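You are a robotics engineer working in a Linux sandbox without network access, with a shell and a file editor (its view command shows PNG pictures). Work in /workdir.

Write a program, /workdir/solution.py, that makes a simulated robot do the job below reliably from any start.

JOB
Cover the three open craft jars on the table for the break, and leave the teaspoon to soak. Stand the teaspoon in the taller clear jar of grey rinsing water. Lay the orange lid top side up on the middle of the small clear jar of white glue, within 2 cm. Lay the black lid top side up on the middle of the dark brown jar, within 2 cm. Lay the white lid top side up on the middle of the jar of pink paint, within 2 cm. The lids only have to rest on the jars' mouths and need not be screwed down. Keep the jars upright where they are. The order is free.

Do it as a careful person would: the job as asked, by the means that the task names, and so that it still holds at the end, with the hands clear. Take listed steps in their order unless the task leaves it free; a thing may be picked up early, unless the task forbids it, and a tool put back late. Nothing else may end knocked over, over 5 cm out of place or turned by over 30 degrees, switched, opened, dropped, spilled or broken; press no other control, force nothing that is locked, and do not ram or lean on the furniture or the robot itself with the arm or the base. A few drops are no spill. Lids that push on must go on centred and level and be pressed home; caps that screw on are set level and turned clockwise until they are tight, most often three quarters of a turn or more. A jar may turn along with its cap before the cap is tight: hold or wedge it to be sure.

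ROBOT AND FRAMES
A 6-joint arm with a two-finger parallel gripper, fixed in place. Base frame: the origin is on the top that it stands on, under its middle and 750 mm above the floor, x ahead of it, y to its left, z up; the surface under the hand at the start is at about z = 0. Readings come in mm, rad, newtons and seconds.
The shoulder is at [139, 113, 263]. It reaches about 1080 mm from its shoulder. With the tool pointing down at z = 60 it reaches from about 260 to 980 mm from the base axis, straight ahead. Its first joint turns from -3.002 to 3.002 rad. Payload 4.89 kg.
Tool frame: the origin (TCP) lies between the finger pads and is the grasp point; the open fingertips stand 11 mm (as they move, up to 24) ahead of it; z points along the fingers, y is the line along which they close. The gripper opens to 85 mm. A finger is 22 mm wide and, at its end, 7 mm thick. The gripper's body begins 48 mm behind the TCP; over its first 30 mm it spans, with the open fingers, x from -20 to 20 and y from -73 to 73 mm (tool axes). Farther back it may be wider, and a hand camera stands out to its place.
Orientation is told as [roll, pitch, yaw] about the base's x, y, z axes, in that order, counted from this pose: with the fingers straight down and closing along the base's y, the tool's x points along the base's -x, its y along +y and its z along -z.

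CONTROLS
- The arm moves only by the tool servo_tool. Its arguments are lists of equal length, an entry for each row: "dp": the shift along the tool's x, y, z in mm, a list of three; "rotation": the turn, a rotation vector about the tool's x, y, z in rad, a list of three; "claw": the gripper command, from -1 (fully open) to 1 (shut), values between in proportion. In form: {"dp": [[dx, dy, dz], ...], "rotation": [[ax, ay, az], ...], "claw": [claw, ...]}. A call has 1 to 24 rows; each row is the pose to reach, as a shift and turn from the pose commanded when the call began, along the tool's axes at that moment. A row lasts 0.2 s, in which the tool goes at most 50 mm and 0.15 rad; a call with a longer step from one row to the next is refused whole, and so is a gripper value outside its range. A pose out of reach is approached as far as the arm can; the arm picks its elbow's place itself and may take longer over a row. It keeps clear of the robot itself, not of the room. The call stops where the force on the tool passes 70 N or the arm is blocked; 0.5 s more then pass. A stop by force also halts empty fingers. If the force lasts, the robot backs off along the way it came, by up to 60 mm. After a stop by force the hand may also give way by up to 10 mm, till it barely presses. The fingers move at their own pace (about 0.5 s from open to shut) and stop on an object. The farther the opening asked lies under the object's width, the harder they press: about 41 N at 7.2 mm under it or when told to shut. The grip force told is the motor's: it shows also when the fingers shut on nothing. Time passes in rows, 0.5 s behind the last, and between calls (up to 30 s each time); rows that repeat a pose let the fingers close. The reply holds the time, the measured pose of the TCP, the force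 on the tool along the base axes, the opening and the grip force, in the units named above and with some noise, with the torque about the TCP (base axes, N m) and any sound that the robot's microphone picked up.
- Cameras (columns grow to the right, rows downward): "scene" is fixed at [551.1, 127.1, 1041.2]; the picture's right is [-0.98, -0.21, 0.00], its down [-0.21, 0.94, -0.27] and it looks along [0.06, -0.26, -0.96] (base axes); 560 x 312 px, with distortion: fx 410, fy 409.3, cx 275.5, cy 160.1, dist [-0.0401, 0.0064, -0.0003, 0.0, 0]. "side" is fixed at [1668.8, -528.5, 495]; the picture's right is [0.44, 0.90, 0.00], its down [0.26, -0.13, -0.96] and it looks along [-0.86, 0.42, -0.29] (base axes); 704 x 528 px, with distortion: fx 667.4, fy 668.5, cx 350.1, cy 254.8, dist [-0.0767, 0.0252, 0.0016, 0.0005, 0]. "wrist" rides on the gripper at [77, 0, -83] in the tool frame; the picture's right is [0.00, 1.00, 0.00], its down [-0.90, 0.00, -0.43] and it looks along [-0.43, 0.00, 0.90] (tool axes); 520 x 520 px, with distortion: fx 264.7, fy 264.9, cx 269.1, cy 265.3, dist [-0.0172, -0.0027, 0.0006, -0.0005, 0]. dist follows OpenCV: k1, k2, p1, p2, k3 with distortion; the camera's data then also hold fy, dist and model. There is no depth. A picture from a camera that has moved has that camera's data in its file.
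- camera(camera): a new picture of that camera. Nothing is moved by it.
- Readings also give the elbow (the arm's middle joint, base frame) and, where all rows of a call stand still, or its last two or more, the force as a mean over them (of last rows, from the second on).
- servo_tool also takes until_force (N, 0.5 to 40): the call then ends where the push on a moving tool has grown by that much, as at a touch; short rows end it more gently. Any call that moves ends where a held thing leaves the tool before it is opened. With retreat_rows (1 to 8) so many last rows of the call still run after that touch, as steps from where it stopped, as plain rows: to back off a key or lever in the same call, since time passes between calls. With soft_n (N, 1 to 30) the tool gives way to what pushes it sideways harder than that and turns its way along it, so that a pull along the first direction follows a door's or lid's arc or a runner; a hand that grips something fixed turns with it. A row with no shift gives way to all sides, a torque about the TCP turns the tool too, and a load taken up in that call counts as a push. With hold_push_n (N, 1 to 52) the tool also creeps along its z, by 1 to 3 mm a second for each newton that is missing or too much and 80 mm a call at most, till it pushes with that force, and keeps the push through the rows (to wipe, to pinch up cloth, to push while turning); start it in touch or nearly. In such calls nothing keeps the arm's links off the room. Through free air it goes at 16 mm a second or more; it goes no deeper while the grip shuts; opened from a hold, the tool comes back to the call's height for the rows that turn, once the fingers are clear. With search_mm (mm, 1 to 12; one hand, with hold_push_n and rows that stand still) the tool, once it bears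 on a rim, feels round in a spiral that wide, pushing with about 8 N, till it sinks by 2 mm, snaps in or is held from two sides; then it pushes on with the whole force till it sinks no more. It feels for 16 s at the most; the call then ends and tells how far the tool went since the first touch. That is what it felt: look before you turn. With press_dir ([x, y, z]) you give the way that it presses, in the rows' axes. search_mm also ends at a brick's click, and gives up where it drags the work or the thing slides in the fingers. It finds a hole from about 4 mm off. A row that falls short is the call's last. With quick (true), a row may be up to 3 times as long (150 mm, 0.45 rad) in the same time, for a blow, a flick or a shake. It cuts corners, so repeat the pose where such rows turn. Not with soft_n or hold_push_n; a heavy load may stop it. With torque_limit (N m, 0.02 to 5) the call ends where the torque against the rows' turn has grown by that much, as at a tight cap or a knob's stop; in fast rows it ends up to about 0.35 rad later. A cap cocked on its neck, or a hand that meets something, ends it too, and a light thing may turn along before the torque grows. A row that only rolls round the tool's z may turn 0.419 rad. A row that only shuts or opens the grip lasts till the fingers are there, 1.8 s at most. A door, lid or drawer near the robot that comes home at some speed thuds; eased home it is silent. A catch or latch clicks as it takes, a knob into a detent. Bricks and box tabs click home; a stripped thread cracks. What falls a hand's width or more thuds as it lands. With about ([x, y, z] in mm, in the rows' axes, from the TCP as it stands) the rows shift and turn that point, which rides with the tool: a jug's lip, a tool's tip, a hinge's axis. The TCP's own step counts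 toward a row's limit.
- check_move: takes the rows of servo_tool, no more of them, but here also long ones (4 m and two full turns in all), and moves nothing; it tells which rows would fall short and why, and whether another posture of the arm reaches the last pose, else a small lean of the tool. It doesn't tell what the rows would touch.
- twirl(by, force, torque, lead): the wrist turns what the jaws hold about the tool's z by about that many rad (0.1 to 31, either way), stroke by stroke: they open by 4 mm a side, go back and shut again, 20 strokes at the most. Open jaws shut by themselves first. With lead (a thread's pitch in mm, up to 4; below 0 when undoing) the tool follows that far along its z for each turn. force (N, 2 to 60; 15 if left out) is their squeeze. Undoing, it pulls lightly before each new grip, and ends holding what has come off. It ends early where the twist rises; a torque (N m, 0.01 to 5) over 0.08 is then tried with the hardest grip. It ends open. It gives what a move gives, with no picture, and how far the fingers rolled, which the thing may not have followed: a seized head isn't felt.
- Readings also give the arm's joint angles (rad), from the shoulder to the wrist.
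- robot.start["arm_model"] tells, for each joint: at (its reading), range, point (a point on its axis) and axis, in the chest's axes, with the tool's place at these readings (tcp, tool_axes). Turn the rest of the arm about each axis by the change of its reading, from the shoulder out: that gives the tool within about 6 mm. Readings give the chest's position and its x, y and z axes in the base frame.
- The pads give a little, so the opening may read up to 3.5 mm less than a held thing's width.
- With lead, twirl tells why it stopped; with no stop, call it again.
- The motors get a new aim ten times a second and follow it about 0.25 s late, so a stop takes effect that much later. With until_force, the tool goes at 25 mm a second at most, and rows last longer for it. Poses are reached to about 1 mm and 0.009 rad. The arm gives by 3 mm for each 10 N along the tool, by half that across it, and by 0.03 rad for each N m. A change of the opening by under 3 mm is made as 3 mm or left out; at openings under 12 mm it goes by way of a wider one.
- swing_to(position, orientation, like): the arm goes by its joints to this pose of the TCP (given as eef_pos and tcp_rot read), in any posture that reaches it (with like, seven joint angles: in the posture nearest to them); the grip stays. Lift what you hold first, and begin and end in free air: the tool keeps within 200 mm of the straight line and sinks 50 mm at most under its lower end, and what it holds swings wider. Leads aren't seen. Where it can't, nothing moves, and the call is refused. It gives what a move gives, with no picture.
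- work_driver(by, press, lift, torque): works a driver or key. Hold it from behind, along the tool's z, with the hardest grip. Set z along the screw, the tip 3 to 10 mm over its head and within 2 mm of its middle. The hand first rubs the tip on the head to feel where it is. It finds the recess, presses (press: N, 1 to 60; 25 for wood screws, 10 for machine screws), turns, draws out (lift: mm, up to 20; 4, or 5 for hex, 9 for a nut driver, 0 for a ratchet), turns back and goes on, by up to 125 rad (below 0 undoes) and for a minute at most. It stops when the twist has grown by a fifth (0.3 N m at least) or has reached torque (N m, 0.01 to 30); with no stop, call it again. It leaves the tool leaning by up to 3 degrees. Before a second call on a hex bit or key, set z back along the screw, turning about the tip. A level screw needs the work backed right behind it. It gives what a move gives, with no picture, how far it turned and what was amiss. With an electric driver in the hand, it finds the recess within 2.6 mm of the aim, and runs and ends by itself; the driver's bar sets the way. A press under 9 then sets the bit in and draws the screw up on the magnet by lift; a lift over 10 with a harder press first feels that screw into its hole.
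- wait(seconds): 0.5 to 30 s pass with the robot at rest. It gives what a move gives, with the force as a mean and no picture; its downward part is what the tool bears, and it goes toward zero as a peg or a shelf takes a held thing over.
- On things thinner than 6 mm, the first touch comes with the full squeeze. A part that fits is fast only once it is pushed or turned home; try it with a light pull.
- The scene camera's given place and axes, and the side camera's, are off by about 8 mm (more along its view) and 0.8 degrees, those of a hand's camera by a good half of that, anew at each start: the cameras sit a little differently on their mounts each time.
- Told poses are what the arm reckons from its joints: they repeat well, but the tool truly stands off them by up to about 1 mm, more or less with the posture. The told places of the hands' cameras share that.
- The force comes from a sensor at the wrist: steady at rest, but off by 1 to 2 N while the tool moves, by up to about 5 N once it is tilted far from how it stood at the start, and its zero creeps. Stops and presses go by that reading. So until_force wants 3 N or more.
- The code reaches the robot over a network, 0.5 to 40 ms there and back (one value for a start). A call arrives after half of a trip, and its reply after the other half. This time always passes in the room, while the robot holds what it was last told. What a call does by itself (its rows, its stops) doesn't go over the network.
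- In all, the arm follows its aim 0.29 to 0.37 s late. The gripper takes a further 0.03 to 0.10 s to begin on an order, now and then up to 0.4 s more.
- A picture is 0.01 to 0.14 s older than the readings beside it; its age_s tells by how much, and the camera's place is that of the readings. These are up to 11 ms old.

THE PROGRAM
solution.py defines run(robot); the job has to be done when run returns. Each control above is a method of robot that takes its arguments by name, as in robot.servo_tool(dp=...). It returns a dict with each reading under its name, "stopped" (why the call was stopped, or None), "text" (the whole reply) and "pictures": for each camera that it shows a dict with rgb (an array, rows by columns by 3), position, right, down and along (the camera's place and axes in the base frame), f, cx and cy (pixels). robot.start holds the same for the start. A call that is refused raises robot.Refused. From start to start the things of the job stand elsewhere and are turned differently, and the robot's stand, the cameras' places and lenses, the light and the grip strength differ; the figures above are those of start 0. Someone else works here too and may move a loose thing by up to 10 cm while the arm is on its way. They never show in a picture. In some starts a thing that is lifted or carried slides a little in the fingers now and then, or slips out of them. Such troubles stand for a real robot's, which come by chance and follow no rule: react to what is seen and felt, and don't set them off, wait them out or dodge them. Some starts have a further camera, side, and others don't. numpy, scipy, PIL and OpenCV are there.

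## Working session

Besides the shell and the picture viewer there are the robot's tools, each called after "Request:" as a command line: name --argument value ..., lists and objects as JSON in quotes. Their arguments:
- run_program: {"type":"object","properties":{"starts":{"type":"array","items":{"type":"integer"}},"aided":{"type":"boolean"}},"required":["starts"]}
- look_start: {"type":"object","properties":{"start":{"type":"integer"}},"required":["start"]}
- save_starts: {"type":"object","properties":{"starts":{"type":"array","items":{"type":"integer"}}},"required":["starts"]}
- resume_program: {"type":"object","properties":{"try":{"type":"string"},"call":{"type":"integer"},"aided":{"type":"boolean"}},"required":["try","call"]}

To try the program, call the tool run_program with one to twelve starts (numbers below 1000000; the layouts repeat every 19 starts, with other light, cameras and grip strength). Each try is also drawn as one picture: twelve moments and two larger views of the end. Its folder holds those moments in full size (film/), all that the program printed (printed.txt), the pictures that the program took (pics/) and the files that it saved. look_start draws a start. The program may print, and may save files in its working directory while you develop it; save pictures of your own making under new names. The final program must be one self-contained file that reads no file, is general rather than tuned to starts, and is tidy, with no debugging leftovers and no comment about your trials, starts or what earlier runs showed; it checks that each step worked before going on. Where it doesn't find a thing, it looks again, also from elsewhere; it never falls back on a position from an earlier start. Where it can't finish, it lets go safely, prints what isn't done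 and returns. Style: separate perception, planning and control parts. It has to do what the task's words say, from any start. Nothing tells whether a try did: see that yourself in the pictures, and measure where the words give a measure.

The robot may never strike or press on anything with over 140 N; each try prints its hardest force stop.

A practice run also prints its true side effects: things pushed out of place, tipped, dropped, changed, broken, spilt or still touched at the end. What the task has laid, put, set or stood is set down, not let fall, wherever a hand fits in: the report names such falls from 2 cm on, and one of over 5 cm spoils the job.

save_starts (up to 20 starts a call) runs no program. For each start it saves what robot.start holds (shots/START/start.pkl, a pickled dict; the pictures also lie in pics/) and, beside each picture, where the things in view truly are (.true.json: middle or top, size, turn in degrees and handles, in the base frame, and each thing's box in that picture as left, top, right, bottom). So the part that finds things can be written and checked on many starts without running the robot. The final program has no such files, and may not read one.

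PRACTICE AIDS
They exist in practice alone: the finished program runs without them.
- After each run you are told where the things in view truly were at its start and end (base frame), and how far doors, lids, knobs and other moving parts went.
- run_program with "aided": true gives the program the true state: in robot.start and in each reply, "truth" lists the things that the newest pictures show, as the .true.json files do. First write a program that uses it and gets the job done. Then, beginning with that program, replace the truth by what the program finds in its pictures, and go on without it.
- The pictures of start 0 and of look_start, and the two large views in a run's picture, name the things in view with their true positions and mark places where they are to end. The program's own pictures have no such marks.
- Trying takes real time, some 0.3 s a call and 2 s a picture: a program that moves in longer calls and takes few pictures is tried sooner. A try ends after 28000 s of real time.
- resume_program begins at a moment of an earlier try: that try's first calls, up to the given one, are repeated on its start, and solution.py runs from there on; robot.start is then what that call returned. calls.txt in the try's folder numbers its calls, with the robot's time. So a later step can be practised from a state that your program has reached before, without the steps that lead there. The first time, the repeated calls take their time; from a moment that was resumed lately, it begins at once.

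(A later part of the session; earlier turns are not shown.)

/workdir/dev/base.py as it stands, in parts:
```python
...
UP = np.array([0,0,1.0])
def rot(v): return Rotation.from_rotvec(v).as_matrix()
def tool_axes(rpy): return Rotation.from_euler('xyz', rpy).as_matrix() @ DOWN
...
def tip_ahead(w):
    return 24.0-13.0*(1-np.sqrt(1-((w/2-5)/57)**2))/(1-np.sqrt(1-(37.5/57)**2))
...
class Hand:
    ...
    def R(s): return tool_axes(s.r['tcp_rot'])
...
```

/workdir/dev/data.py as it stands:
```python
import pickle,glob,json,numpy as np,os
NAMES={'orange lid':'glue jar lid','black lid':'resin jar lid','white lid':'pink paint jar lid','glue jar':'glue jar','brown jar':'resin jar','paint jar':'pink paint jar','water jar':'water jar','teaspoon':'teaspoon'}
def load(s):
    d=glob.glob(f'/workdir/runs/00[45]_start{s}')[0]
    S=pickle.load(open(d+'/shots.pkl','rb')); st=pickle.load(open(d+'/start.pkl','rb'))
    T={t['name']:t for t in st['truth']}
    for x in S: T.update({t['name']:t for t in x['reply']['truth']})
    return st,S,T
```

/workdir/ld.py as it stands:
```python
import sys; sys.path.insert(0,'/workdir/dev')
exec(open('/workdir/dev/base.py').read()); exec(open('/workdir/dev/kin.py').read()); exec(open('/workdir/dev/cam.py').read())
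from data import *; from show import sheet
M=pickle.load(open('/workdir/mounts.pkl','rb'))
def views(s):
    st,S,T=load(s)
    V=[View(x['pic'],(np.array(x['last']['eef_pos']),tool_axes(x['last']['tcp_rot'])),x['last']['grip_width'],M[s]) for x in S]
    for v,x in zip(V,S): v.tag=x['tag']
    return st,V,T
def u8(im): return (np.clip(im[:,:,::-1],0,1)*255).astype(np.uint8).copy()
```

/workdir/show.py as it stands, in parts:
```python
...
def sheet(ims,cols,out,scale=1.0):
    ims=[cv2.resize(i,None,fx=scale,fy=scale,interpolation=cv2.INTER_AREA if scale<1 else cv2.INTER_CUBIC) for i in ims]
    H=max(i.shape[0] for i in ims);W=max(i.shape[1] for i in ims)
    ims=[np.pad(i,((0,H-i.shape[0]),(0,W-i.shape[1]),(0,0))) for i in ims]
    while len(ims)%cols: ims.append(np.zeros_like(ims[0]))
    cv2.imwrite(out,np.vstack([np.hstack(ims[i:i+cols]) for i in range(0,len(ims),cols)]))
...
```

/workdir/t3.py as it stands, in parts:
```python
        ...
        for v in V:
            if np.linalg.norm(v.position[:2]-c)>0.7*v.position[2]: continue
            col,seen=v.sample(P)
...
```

View /workdir/view/s.png

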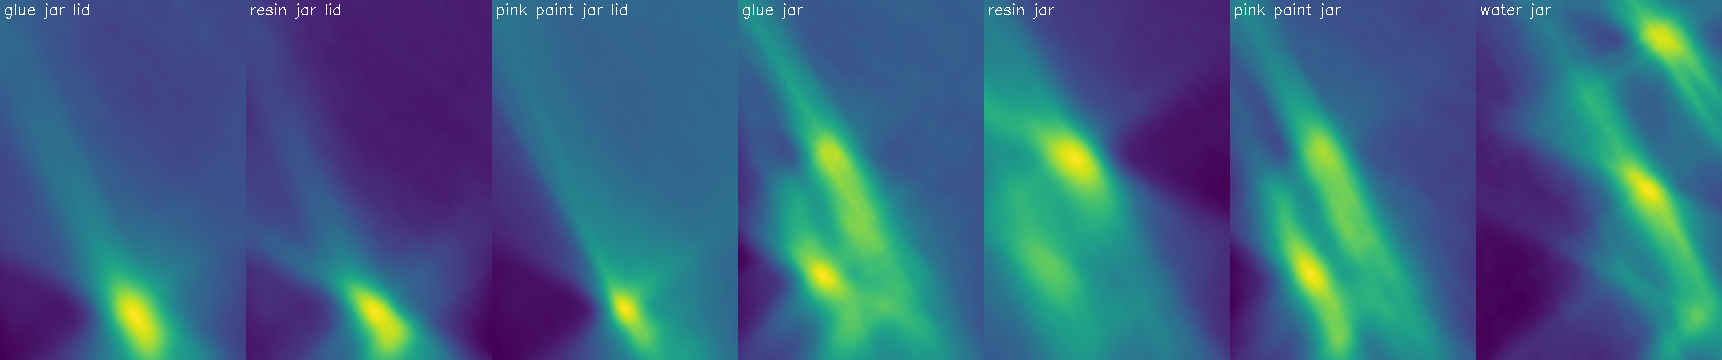

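```bash
cd /workdir; cat > dev/cam.py <<'E'
import itertools
from scipy import ndimage, optimize, signal
LENS = np.array([77.0, 0.0, -83.0])
class Grid:
    def __init__(self, low, high, step):
        self.low, self.step = np.array(low[:2], float), step
        xs, ys = (np.arange(low[i], high[i], step) for i in (0, 1))
        self.xy = np.stack(np.meshgrid(xs, ys), -1)
        self.shape = self.xy.shape[:2]
    @classmethod
    def around(cls, centre, reach, step):
        return cls(np.asarray(centre[:2]) - reach, np.asarray(centre[:2]) + reach, step)
    def place(self, column, row):
        return self.low + self.step * np.array([column, row], float).T
    def cell(self, points):
        column, row = np.moveaxis((np.asarray(points)[..., :2] - self.low) / self.step, -1, 0)
        return (np.clip(np.rint(row), 0, self.shape[0] - 1).astype(int), np.clip(np.rint(column), 0, self.shape[1] - 1).astype(int))
class View:
    def __init__(self, picture, tool=None, opening=85.0, mount=np.zeros(6)):
        self.lens = np.array([[picture["f"], 0, picture["cx"]], [0, picture.get("fy", picture["f"]), picture["cy"]], [0, 0, 1]])
        size = picture["rgb"].shape[1::-1]
        maps = cv2.initUndistortRectifyMap(self.lens, np.array(picture.get("dist", np.zeros(5)), float), None, self.lens, size, cv2.CV_32FC1)
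        self.rgb = cv2.remap(picture["rgb"], *maps, cv2.INTER_CUBIC, borderMode=cv2.BORDER_REPLICATE).astype(np.float32) / 255
        axes = np.column_stack([picture[k] for k in ("right", "down", "along")])
        self.told = np.array(picture["position"], float), Rotation.from_matrix(axes).as_matrix()
        self.tool, self.opening = tool, opening
        self.remount(mount)
    def remount(self, mount):
        position, axes = self.told
        self.position, self.axes = position + axes @ mount[:3], axes @ rot(mount[3:])
        self.free = np.pad(np.ones(np.subtract(self.rgb.shape[:2], 4), np.uint8), 2)
        if self.tool is not None:
            self._hide_hand()
    def _hide_hand(self):
        tcp, axes = self.tool
        half, tip = self.opening / 2, tip_ahead(self.opening)
        pad = [(x, half + y, tip + z) for x in (-12, 12) for y in (-1, 9) for z in (1, -40)]
        link = [(x, half + y, tip - 38) for x in (-20, 20) for y in (-1, 26)] + [(x, y, -66) for x in (-20, 20) for y in (8, 76)]
        body = [(x, y, z) for x in (-20, 20) for y in (0, 40) for z in (-46, -66)]
        for part in (pad, link, body):
            for side in (1, -1):
                self.hide(tcp + np.array(part) * (1, side, 1) @ axes.T)
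    def hide(self, corners):
        cv2.fillConvexPoly(self.free, cv2.convexHull(np.rint(self.project(corners)).astype(np.int32)), 0)
    def project(self, points):
        local = (points - self.position) @ self.axes @ self.lens.T
        return np.clip(local[..., :2] / np.maximum(local[..., 2:], 1.0), -9999, 9999)
    def sample(self, points, image=None):
        uv = self.project(points).astype(np.float32).reshape(-1, points.shape[-2], 2)
        colour = cv2.remap(self.rgb if image is None else image, uv, None, cv2.INTER_LINEAR)
        seen = cv2.remap(self.free, uv, None, cv2.INTER_NEAREST)
        return colour.reshape(*points.shape[:-1], -1), seen.reshape(points.shape[:-1]) > 0
    def from_above(self, grid, z=0.0, slant=1.25, image=None):
        corner = np.r_[grid.low, z] - self.position
        warp = self.lens @ self.axes.T @ np.column_stack([(grid.step, 0, 0), (0, grid.step, 0), corner])
        flat = lambda picture, way: cv2.warpPerspective(picture, warp, grid.shape[::-1], flags=way | cv2.WARP_INVERSE_MAP)
        near = np.zeros(grid.shape, np.uint8)
        cv2.circle(near, tuple(np.rint(-corner[:2] / grid.step).astype(int).tolist()), int(-slant * corner[2] / grid.step), 1, -1)
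        return flat(self.rgb if image is None else image, cv2.INTER_LINEAR), (flat(self.free, cv2.INTER_NEAREST) & near) > 0
def blur(image, sigma):
    return cv2.GaussianBlur(image, (0, 0), sigma)
def peak(score):
    row, column = np.unravel_index(np.argmax(score), score.shape)
    if not (0 < row < score.shape[0] - 1 and 0 < column < score.shape[1] - 1):
        return None
    def vertex(a, b, c): return 0.5 * (a - c) / min(a - 2 * b + c, -1e-9)
    return np.array([column + vertex(*score[row, column - 1:column + 2]), row + vertex(*score[row - 1:row + 2, column])])
def edge_field(colour, seen, step, floor=0.015):
    level = np.log(blur(colour, 0.8) + 0.08)
    gx, gy = (cv2.Sobel(level, cv2.CV_32F, *d, scale=1 / (8 * step)) for d in ((1, 0), (0, 1)))
    xx, yy, xy = (cv2.transform(p, np.full((1, 3), 1 / 3)) for p in (gx * gx, gy * gy, gx * gy))
    inner = cv2.erode(seen.astype(np.uint8), np.ones((5, 5)))
    scale = inner / (xx + yy + floor ** 2)
    return (xx - yy) * scale, 2 * xy * scale, inner.astype(np.float32)
def ring_support(field, radius, step):
    reach = int(radius / step) + 3
    x, y = np.meshgrid(*[np.arange(-reach, reach + 1) * step] * 2)
    ring = np.exp(-0.5 * ((np.hypot(x, y) - radius) / (0.5 * step)) ** 2)
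    ring /= ring.sum()
    angle = 2 * np.arctan2(y, x)
    cos, sin, seen = (cv2.filter2D(f, -1, ring * k, borderType=cv2.BORDER_CONSTANT) for f, k in zip(field, (np.cos(angle), np.sin(angle), 1)))
    return cos + sin, seen
E
cat > t4.py <<'E'
from ld import *
RINGS={'lid':[(31.3,11.5)],'fill':[(27,21),(28.3,50)],'dark':[(28.5,50)],'water':[(34.3,42),(36.5,80)]}
OWN={'lid':['glue jar lid','resin jar lid','pink paint jar lid'],'fill':['glue jar','pink paint jar'],'dark':['resin jar'],'water':['water jar']}
res={}
for s in range(19,38):
    st,V,T=views(s); V=[v for v in V if v.tag=='survey']
    spots=np.array([v.position[:2] for v in V]); g=Grid(spots.min(0)-250,spots.max(0)+250,1.5)
    t=time.time(); line=f'{s} '
    for k,rings in RINGS.items():
        tot=0
        for r,h in rings:
            A=B=0
            for v in V:
                sc,seen=ring_support(edge_field(*v.from_above(g,h,1.1),g.step),r,g.step)
                w=(seen>0.6)*1.0; A=A+sc*w; B=B+seen*w
            tot=tot+A/(B+0.3)/len(rings)
        mx=(tot==ndimage.maximum_filter(tot,15))&(tot>0.15)
        C=sorted([(tot[i,j],g.place(j,i)) for i,j in zip(*np.nonzero(mx))],key=lambda x:-x[0])
        out=[]
        for sc,p in C[:len(OWN[k])+2]:
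            n=min(T,key=lambda n:np.linalg.norm(T[n]['centre'][:2]-p)); d=np.linalg.norm(T[n]['centre'][:2]-p)
            out.append(f"{sc:.2f}"+('*' if n in OWN[k] and d<3 else f"({n[:7] if d<40 else '-'})"))
        line+=k+': '+' '.join(out)+' | '
    print(line,round(time.time()-t,1))
E
python3 t4.py
```

```text
19 lid: 0.83* 0.83* 0.82* 0.58(glue ja) 0.57(steel d) | fill: 0.71(resin j) 0.54* 0.53* 0.38(glue ja) | dark: 0.88* 0.40(glue gu) 0.39(pink pa) | water: 0.51* 0.30(resin j) 0.29(-) |  4.1
20 lid: 0.85* 0.84* 0.84* 0.60(glue ja) 0.53(pink pa) | fill: 0.69(resin j) 0.60* 0.57* 0.35(glue ja) | dark: 0.87* 0.50(glue ja) 0.49(pink pa) | water: 0.56* 0.29(glue tr) 0.28(-) |  3.7
21 lid: 0.84* 0.79* 0.75* 0.57(pink pa) 0.55(steel d) | fill: 0.68(resin j) 0.53* 0.50* 0.42(glue ja) | dark: 0.82* 0.45(glue ja) 0.42(pink pa) | water: 0.48* 0.28(-) 0.26(resin j) |  4.2
22 lid: 0.86* 0.85* 0.84* 0.56(glue ja) 0.55(steel d) | fill: 0.67(resin j) 0.59* 0.59* 0.39(stopper) | dark: 0.85* 0.56(stopper) 0.55(pink pa) | water: 0.56* 0.34(stopper) 0.25(resin j) |  4.7
23 lid: 0.85* 0.85* 0.85* 0.58(glue ja) 0.52(steel d) | fill: 0.70(resin j) 0.60* 0.60* 0.41(sequin ) | dark: 0.82* 0.57(sequin ) 0.49(glue ja) | water: 0.52* 0.38(resin j) 0.33(sequin ) |  3.0
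24 lid: 0.84* 0.84* 0.84* 0.58(steel d) 0.57(pink pa) | fill: 0.66(resin j) 0.56* 0.55* 0.40(stopper) | dark: 0.85* 0.59(stopper) 0.45(glue ja) | water: 0.49* 0.35(sequin ) 0.26(-) |  2.8
25 lid: 0.86* 0.83* 0.83* 0.59(pink pa) 0.57(glue ja) | fill: 0.73(resin j) 0.55* 0.55* 0.42(sequin ) | dark: 0.89* 0.58(steel d) 0.47(glue gu) | water: 0.50* 0.33(sequin ) 0.28(plywood) |  3.0
26 lid: 0.86* 0.84* 0.81* 0.57(glue ja) 0.56(pink pa) | fill: 0.68(resin j) 0.59* 0.54* 0.42(sequin ) | dark: 0.85* 0.57(sequin ) 0.52(pink pa) | water: 0.53* 0.30(sequin ) 0.27(pink pa) |  4.0
27 lid: 0.85* 0.84* 0.84* 0.61(glue ja) 0.58(pink pa) | fill: 0.69(resin j) 0.57* 0.57* 0.43(glue ja) | dark: 0.86* 0.48(glue ja) 0.47(glue ja) | water: 0.48* 0.30(stopper) 0.25(glue ja) |  3.8
28 lid: 0.83* 0.82* 0.81* 0.58(steel d) 0.52(glue ja) | fill: 0.71(resin j) 0.61* 0.53* 0.37(glue ja) | dark: 0.86* 0.51(pink pa) 0.44(glue ja) | water: 0.53* 0.29(-) 0.27(resin j) |  3.4
29 lid: 0.86* 0.85* 0.84* 0.59(pink pa) 0.59(glue ja) | fill: 0.70(resin j) 0.58* 0.57* 0.41(sequin ) | dark: 0.87* 0.56(sequin ) 0.43(pink pa) | water: 0.53* 0.37(sequin ) 0.25(resin j) |  2.7
30 lid: 0.86* 0.85* 0.85* 0.49(resin j) 0.49(pink pa) | fill: 0.67(resin j) 0.60* 0.31(glue ja) 0.30(resin j) | dark: 0.83* 0.50(pink pa) 0.42(glue ja) | water: 0.51* 0.28(-) 0.26(resin j) |  3.0
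31 lid: 0.85* 0.84* 0.84* 0.56(glue ja) 0.56(pink pa) | fill: 0.71(resin j) 0.58* 0.54* 0.37(sequin ) | dark: 0.89* 0.54(sequin ) 0.48(glue gu) | water: 0.51* 0.31(sequin ) 0.28(plywood) |  3.7
32 lid: 0.84* 0.81* 0.80* 0.59(glue ja) 0.58(steel d) | fill: 0.68* 0.68(resin j) 0.59* 0.37(glue ja) | dark: 0.79* 0.57(glue ja) 0.47(resin j) | water: 0.48* 0.32(big cla) 0.32(resin j) |  3.3
33 lid: 0.86* 0.83* 0.83* 0.63(pink pa) 0.59(steel d) | fill: 0.63(resin j) 0.63* 0.61* 0.42(sequin ) | dark: 0.80* 0.61(steel d) 0.54(glue ja) | water: 0.50* 0.39(steel d) 0.27(plywood) |  2.7
34 lid: 0.85* 0.84* 0.84* 0.57(steel d) 0.54(pink pa) | fill: 0.63(resin j) 0.57* 0.56* 0.43(stopper) | dark: 0.84* 0.57(stopper) 0.53(glue ja) | water: 0.45* 0.37(sequin ) 0.28(glue ja) |  2.8
35 lid: 0.87* 0.85* 0.85* 0.57(glue ja) 0.57(pink pa) | fill: 0.72(resin j) 0.58* 0.57* 0.39(stopper) | dark: 0.88* 0.55(stopper) 0.48(glue ja) | water: 0.46(water j) 0.36(stopper) 0.27(-) |  3.7
36 lid: 0.87* 0.86* 0.86* 0.56(pink pa) 0.52(steel d) | fill: 0.74(resin j) 0.62* 0.55* 0.38(stopper) | dark: 0.89* 0.57(pink pa) 0.55(stopper) | water: 0.45* 0.39(sequin ) 0.29(-) |  3.7
37 lid: 0.86* 0.83* 0.81* 0.65(glue ja) 0.59(pink pa) | fill: 0.69(resin j) 0.65* 0.60* 0.41(steel d) | dark: 0.81* 0.59(steel d) 0.52(glue ja) | water: 0.50* 0.34(stopper) 0.31(resin j) |  2.9
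```

```bash
cd /workdir; cat > t5.py <<'E'
from ld import *
RINGS={'lid':[(31.3,11.5)],'fill':[(27,21),(28.3,50)],'dark':[(28.5,50)],'water':[(34.3,42),(36.5,80)]}
KIND={'glue jar lid':'lid','resin jar lid':'lid','pink paint jar lid':'lid','glue jar':'fill','pink paint jar':'fill','resin jar':'dark','water jar':'water'}
def circle(c,r,z,n=48):
    a=np.linspace(0,2*np.pi,n,endpoint=False); r=np.atleast_1d(r)[:,None]
    return np.stack([c[0]+r*np.cos(a),c[1]+r*np.sin(a),z+0*r*a],-1)
def tint(v,c,r,z):
    col,seen=v.sample(circle(c,r*np.linspace(.2,.75,5),z))
    if seen.mean()<0.6: return None
    ref,ok=v.sample(circle(c,np.linspace(42,85,8),0))
    ref=ref[ok]; ref=ref[np.ptp(ref,axis=1)<0.4*ref.max(1)]
    if len(ref)<30: return None
    b=ref.mean(1); ref=np.median(ref[b>=np.percentile(b,65)],0)
    q=np.median(col[seen],0)/ref
    return np.array([q.mean(),(q[0]-q[1])/q.mean(),(q[2]-q[1])/q.mean()])
D={n:[[],[],[],[]] for n in list(KIND)+['steel dish']}
for s in range(19,38):
    st,V,T=views(s)
    for n in D:
        if n not in T: continue
        c=np.array(T[n]['centre'][:2]); rings=RINGS[KIND.get(n,'lid')]
        f=[tint(v,c,*rings[0]) for v in V if v.tag=='survey' and np.linalg.norm(v.position[:2]-c)<0.9*v.position[2]]
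        f=[x for x in f if x is not None]
        if f: D[n][0].append(np.median(f,0))
        for v in V:
            if v.tag==n:
                D[n][1].append(tint(v,c,*rings[0]))
                g=Grid.around(c,70,1.0); o=[]
                for k,rs in RINGS.items():
                    tot=sum(ring_support(edge_field(*v.from_above(g,h),g.step),r,g.step)[0] for r,h in rs)/len(rs)
                    o.append(tot.max())
                    if k==KIND[n]: D[n][3].append(g.place(*peak(tot))-c)
                D[n][2].append(o)
for n,d in D.items():
    print(n)
    for k,x in zip(('survey tint','close tint','close scores lid/fill/dark/water','err'),d):
        if len(x): x=np.array(x); print('   ',k,x.min(0),x.max(0))
E
python3 t5.py
```

```text
glue jar lid
    survey tint [ 0.7   0.32 -0.53] [ 0.75  0.53 -0.45]
    close tint [ 0.57  0.41 -0.52] [ 0.73  0.65 -0.42]
    close scores lid/fill/dark/water [0.94 0.48 0.46 0.17] [0.96 0.58 0.65 0.33]
    err [-1.12 -1.86] [2.01 1.49]
resin jar lid
    survey tint [ 0.34 -0.01 -0.  ] [0.43 0.04 0.09]
    close tint [ 0.23 -0.03 -0.04] [0.4  0.08 0.1 ]
    close scores lid/fill/dark/water [0.91 0.46 0.47 0.21] [0.98 0.64 0.75 0.31]
    err [-0.9  -1.33] [2.47 1.45]
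pink paint jar lid
    survey tint [ 1.03 -0.04 -0.  ] [ 1.18 -0.01  0.03]
    close tint [ 0.91 -0.04 -0.07] [1.18 0.06 0.04]
    close scores lid/fill/dark/water [0.9  0.44 0.48 0.18] [0.97 0.57 0.69 0.27]
    err [-0.58 -1.74] [1.8  2.08]
glue jar
    survey tint [ 0.95 -0.03 -0.11] [1.14 0.04 0.01]
    close tint [ 0.61 -0.03 -0.14] [ 1.18  0.12 -0.  ]
    close scores lid/fill/dark/water [0.47 0.44 0.46 0.22] [0.88 0.86 0.86 0.38]
    err [-1.34 -1.65] [1.88 5.85]
pink paint jar
    survey tint [0.69 0.25 0.18] [0.92 0.54 0.26]
    close tint [0.65 0.36 0.12] [0.92 0.64 0.3 ]
    close scores lid/fill/dark/water [0.67 0.61 0.62 0.22] [0.81 0.85 0.89 0.35]
    err [-0.78 -1.77] [1.41 1.52]
resin jar
    survey tint [ 0.04  0.22 -0.38] [ 0.11  0.75 -0.1 ]
    close tint [ 0.08  0.12 -0.25] [ 0.15  0.35 -0.11]
    close scores lid/fill/dark/water [0.79 0.87 0.99 0.29] [0.91 0.96 0.99 0.44]
    err [-1.4  -0.96] [2.3  1.52]
water jar
    survey tint [ 0.63 -0.06 -0.02] [ 0.73 -0.01  0.05]
    close tint [ 0.6  -0.07 -0.03] [0.76 0.   0.03]
    close scores lid/fill/dark/water [0.39 0.3  0.42 0.66] [0.49 0.4  0.68 0.8 ]
    err [-1.13 -1.44] [1.53 1.39]
steel dish
    survey tint [ 0.56  0.28 -0.  ] [0.71 0.34 0.07]
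```

```bash
cd /workdir; cat > t6.py <<'E'
from ld import *
A=[];B=[];C=[]
for s in range(19,38):
    st,V,T=views(s)
    for v in V:
        if v.tag=='glue jar': A.append(u8(v.from_above(Grid.around(T[v.tag]['centre'],40,0.43),21)[0]))
        if v.tag=='pink paint jar' and s<30: A.append(u8(v.from_above(Grid.around(T[v.tag]['centre'],40,0.43),21)[0]))
        if v.tag=='teaspoon':
            t=T[v.tag]; a=np.radians(t['yaw']); u=np.array([np.cos(a),np.sin(a),0]); w=np.array([-u[1],u[0],0])
            x,y=np.meshgrid(np.arange(-80,80,160/465),np.arange(-25,25,160/465))
            P=np.array(t['centre'])+x[...,None]*u+y[...,None]*w; P[...,2]=np.interp(x,[-70,20,30,70],[3,12,11,11])
            im=u8(v.sample(P)[0]); B.append(im); C.append(v.sample(P)[0])
sheet(A,10,'view/a.png'); m=np.median(C,0); 
B.append(u8(m)); sheet(B,4,'view/b.png')
a=cv2.imread('view/a.png');b=cv2.imread('view/b.png'); W=max(a.shape[1],b.shape[1])
cv2.imwrite('view/s.png',np.vstack([np.pad(i,((0,0),(0,W-i.shape[1]),(0,0))) for i in (a,b)]))
g=m.mean(-1); xs=np.arange(-80,80,160/465); ys=np.arange(-25,25,160/465)
for x in (-71,-70,-69,-67,-65,-60,-50,-40,-30,-20,-10,0,10,15,20,23,26,30,35,40,45,50,55,60,65,68,69,70,71):
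    col=g[:,np.argmin(abs(xs-x))]; bg=np.median(np.r_[col[:15],col[-15:]]); d=np.nonzero(col<(bg+col.min())/2)[0]
    print(x,ys[d[0]].round(1),ys[d[-1]].round(1),round(col.min()/bg,2),end=' | ')
E
python3 t6.py
```

```text
-71 -25.0 -21.9 0.92 | -70 -2.6 0.8 0.86 | -69 -4.4 2.2 0.7 | -67 -5.0 3.2 0.44 | -65 -4.4 3.9 0.28 | -60 -5.0 3.9 0.48 | -50 -4.7 3.6 0.56 | -40 -5.0 3.9 0.52 | -30 -6.1 3.9 0.57 | -20 -5.4 6.7 0.56 | -10 -5.0 5.3 0.51 | 0 -4.0 3.2 0.5 | 10 -3.0 2.9 0.43 | 15 -5.4 3.6 0.53 | 20 -7.8 7.3 0.6 | 23 -8.1 8.0 0.44 | 26 -7.1 7.3 0.28 | 30 -10.5 10.8 0.28 | 35 -13.3 12.8 0.29 | 40 -14.3 13.9 0.32 | 45 -14.3 14.6 0.33 | 50 -13.6 14.2 0.29 | 55 -13.0 12.8 0.31 | 60 -10.9 10.8 0.31 | 65 -8.5 8.4 0.29 | 68 -5.7 4.9 0.22 | 69 -4.4 3.6 0.32 | 70 -3.3 2.9 0.67 | 71 -4.4 2.2 0.88 | 
```

View /workdir/view/s.png

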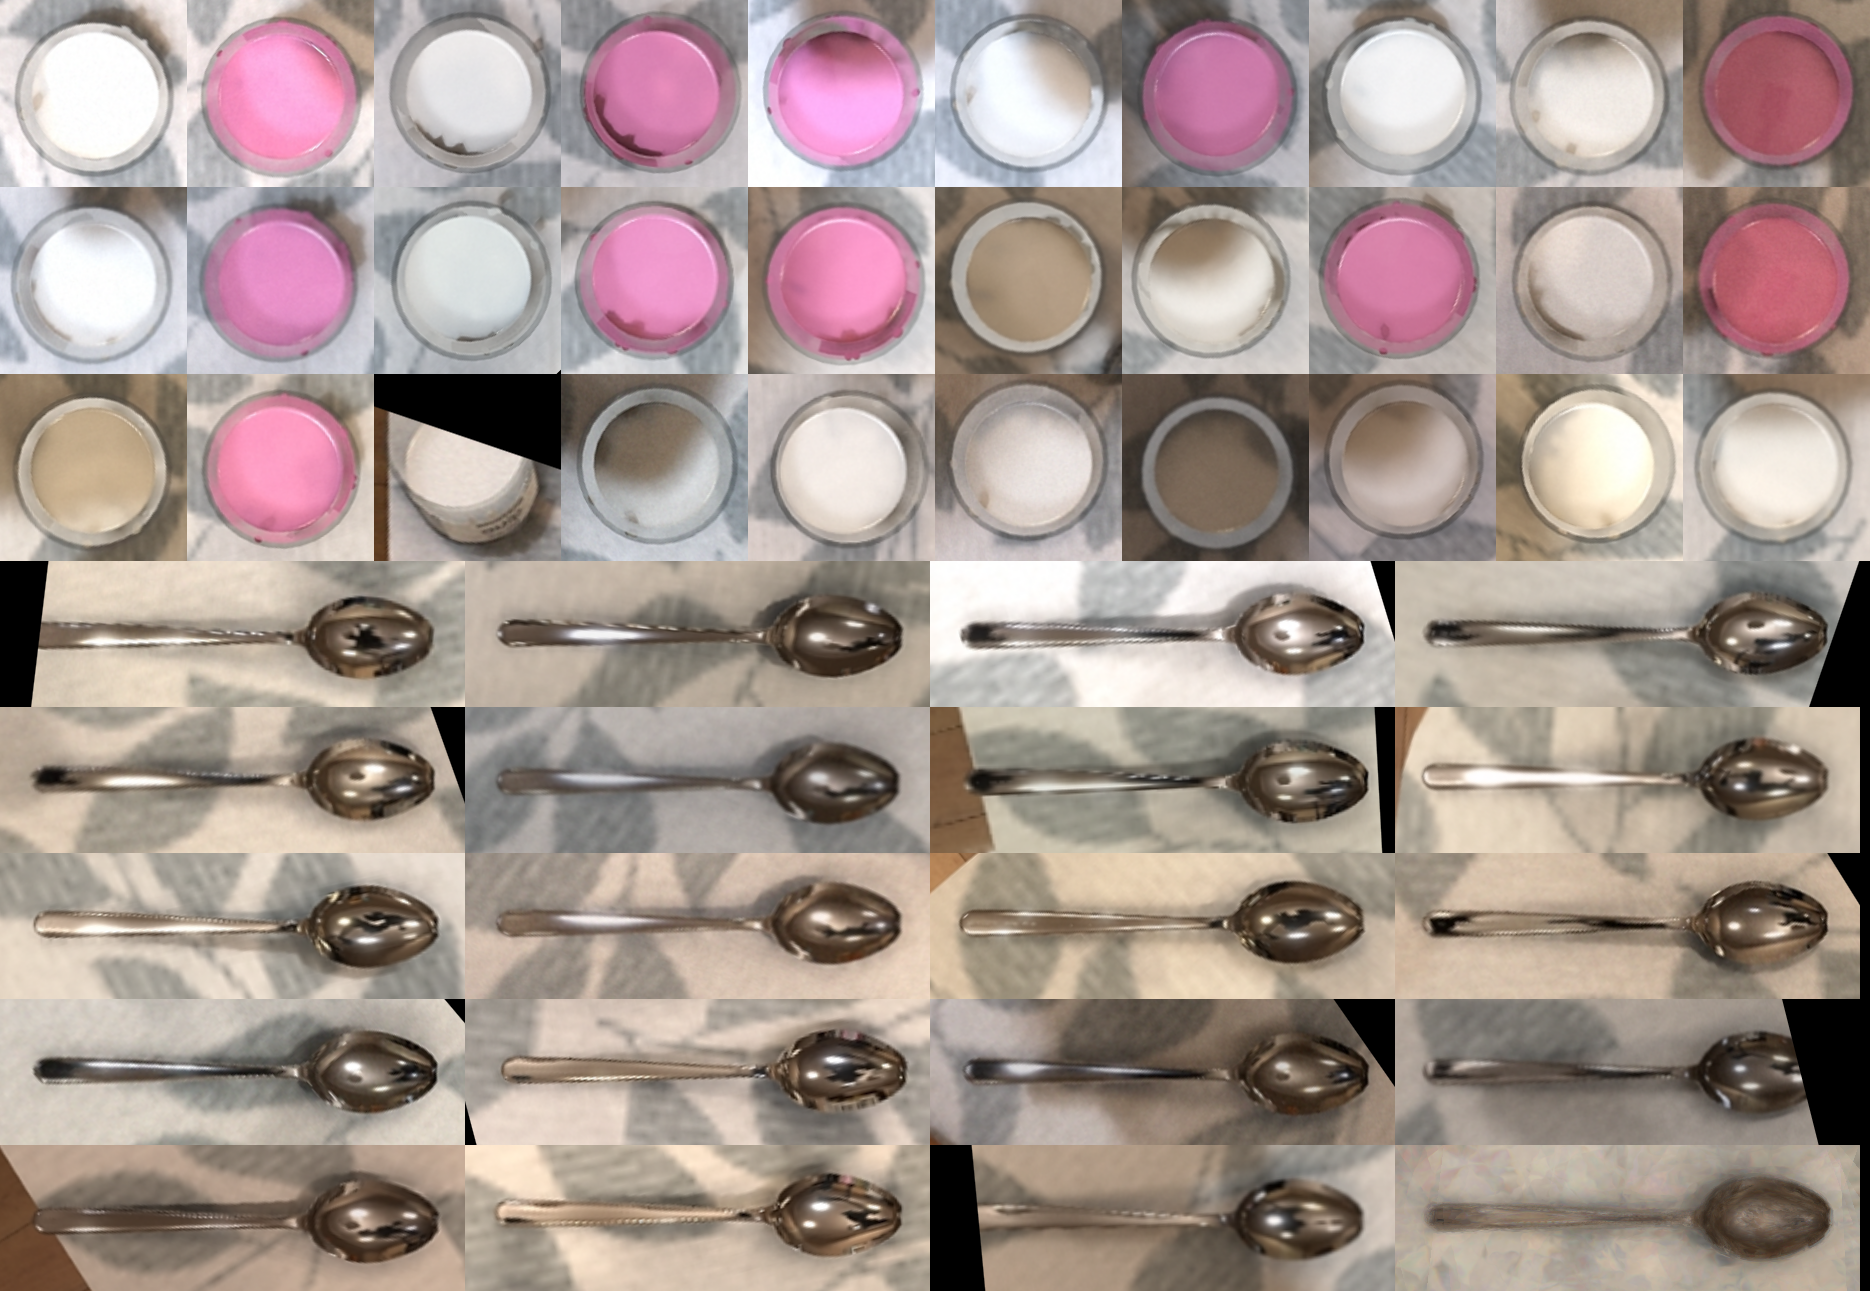

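```bash
cd /workdir; cat > t7.py <<'E'
from ld import *
X=np.array([-70,-68,-64,-40,-10,15,20,23,26,30,35,40,45,50,55,60,65,68,70.]); W=np.array([1.5,3.6,4.3,4.0,3.0,2.3,3.0,5,7.8,10.8,13.1,14.1,14.4,14,12.9,10.9,8.2,5.2,2])
xs=np.arange(-66,68,2.); zs=np.arange(-2,20,0.5); A=np.zeros((len(zs),len(xs))); N=0
for s in range(19,38):
    st,V,T=views(s); t=T['teaspoon']; a=np.radians(t['yaw']); u=np.array([np.cos(a),np.sin(a),0]); w=np.array([-u[1],u[0],0]); c=np.array(t['centre'])*[1,1,0]
    for v in V:
        d=c-v.position
        if np.linalg.norm(d)>420 or not 0.25<abs(d@w/d[2])<0.9: continue
        def P(y): return c+xs[None,:,None]*u+y[None,:,None]*w+zs[:,None,None]*UP
        h=np.interp(xs,X,W); L=lambda y: v.sample(P(y))[0].mean(-1)
        if not v.sample(P(h))[1].all(): continue
        A+=sum(np.abs(L(k*(h+0.8))-L(k*(h-0.8))) for k in(1,-1)); N+=1
A=cv2.GaussianBlur(A,(0,0),1.0)
print(N,[(int(x),float(zs[i])) for x,i in zip(xs,A.argmax(0))][::3])
ims=[]
for s in (4,8,14,3):
    d=pickle.load(open(f'shots/{s}/start.pkl','rb')); v=View(d['pictures']['side']); p=np.array(d['eef_pos']); R=tool_axes(d['tcp_rot'])
    a,z=np.meshgrid(np.arange(-130,130,0.6),np.arange(-330,50,0.6)); ax=0 if s in(4,8) else 1
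    im=u8(v.sample(p+a[...,None]*R[:,ax]+z[...,None]*R[:,2])[0]**0.6)
    for k in range(-100,101,50): i=int((k+130)/0.6); cv2.line(im,(i,0),(i,700),(0,255,0),1)
    for k in range(-300,1,50): i=int((k+330)/0.6); cv2.line(im,(0,i),(700,i),(0,255,0),1)
    ims.append(im)
sheet(ims,4,'view/s.png')
E
python3 t7.py
```

```text
25 [(-66, 4.0), (-60, 2.5), (-54, 2.5), (-48, 3.5), (-42, 4.5), (-36, 5.0), (-30, 6.0), (-24, 7.5), (-18, 9.5), (-12, 10.5), (-6, 12.0), (0, 12.5), (6, 13.5), (12, 13.5), (18, 14.0), (24, 9.5), (30, 11.0), (36, 10.5), (42, 10.5), (48, 10.0), (54, 10.0), (60, 10.5), (66, 11.0)]
```

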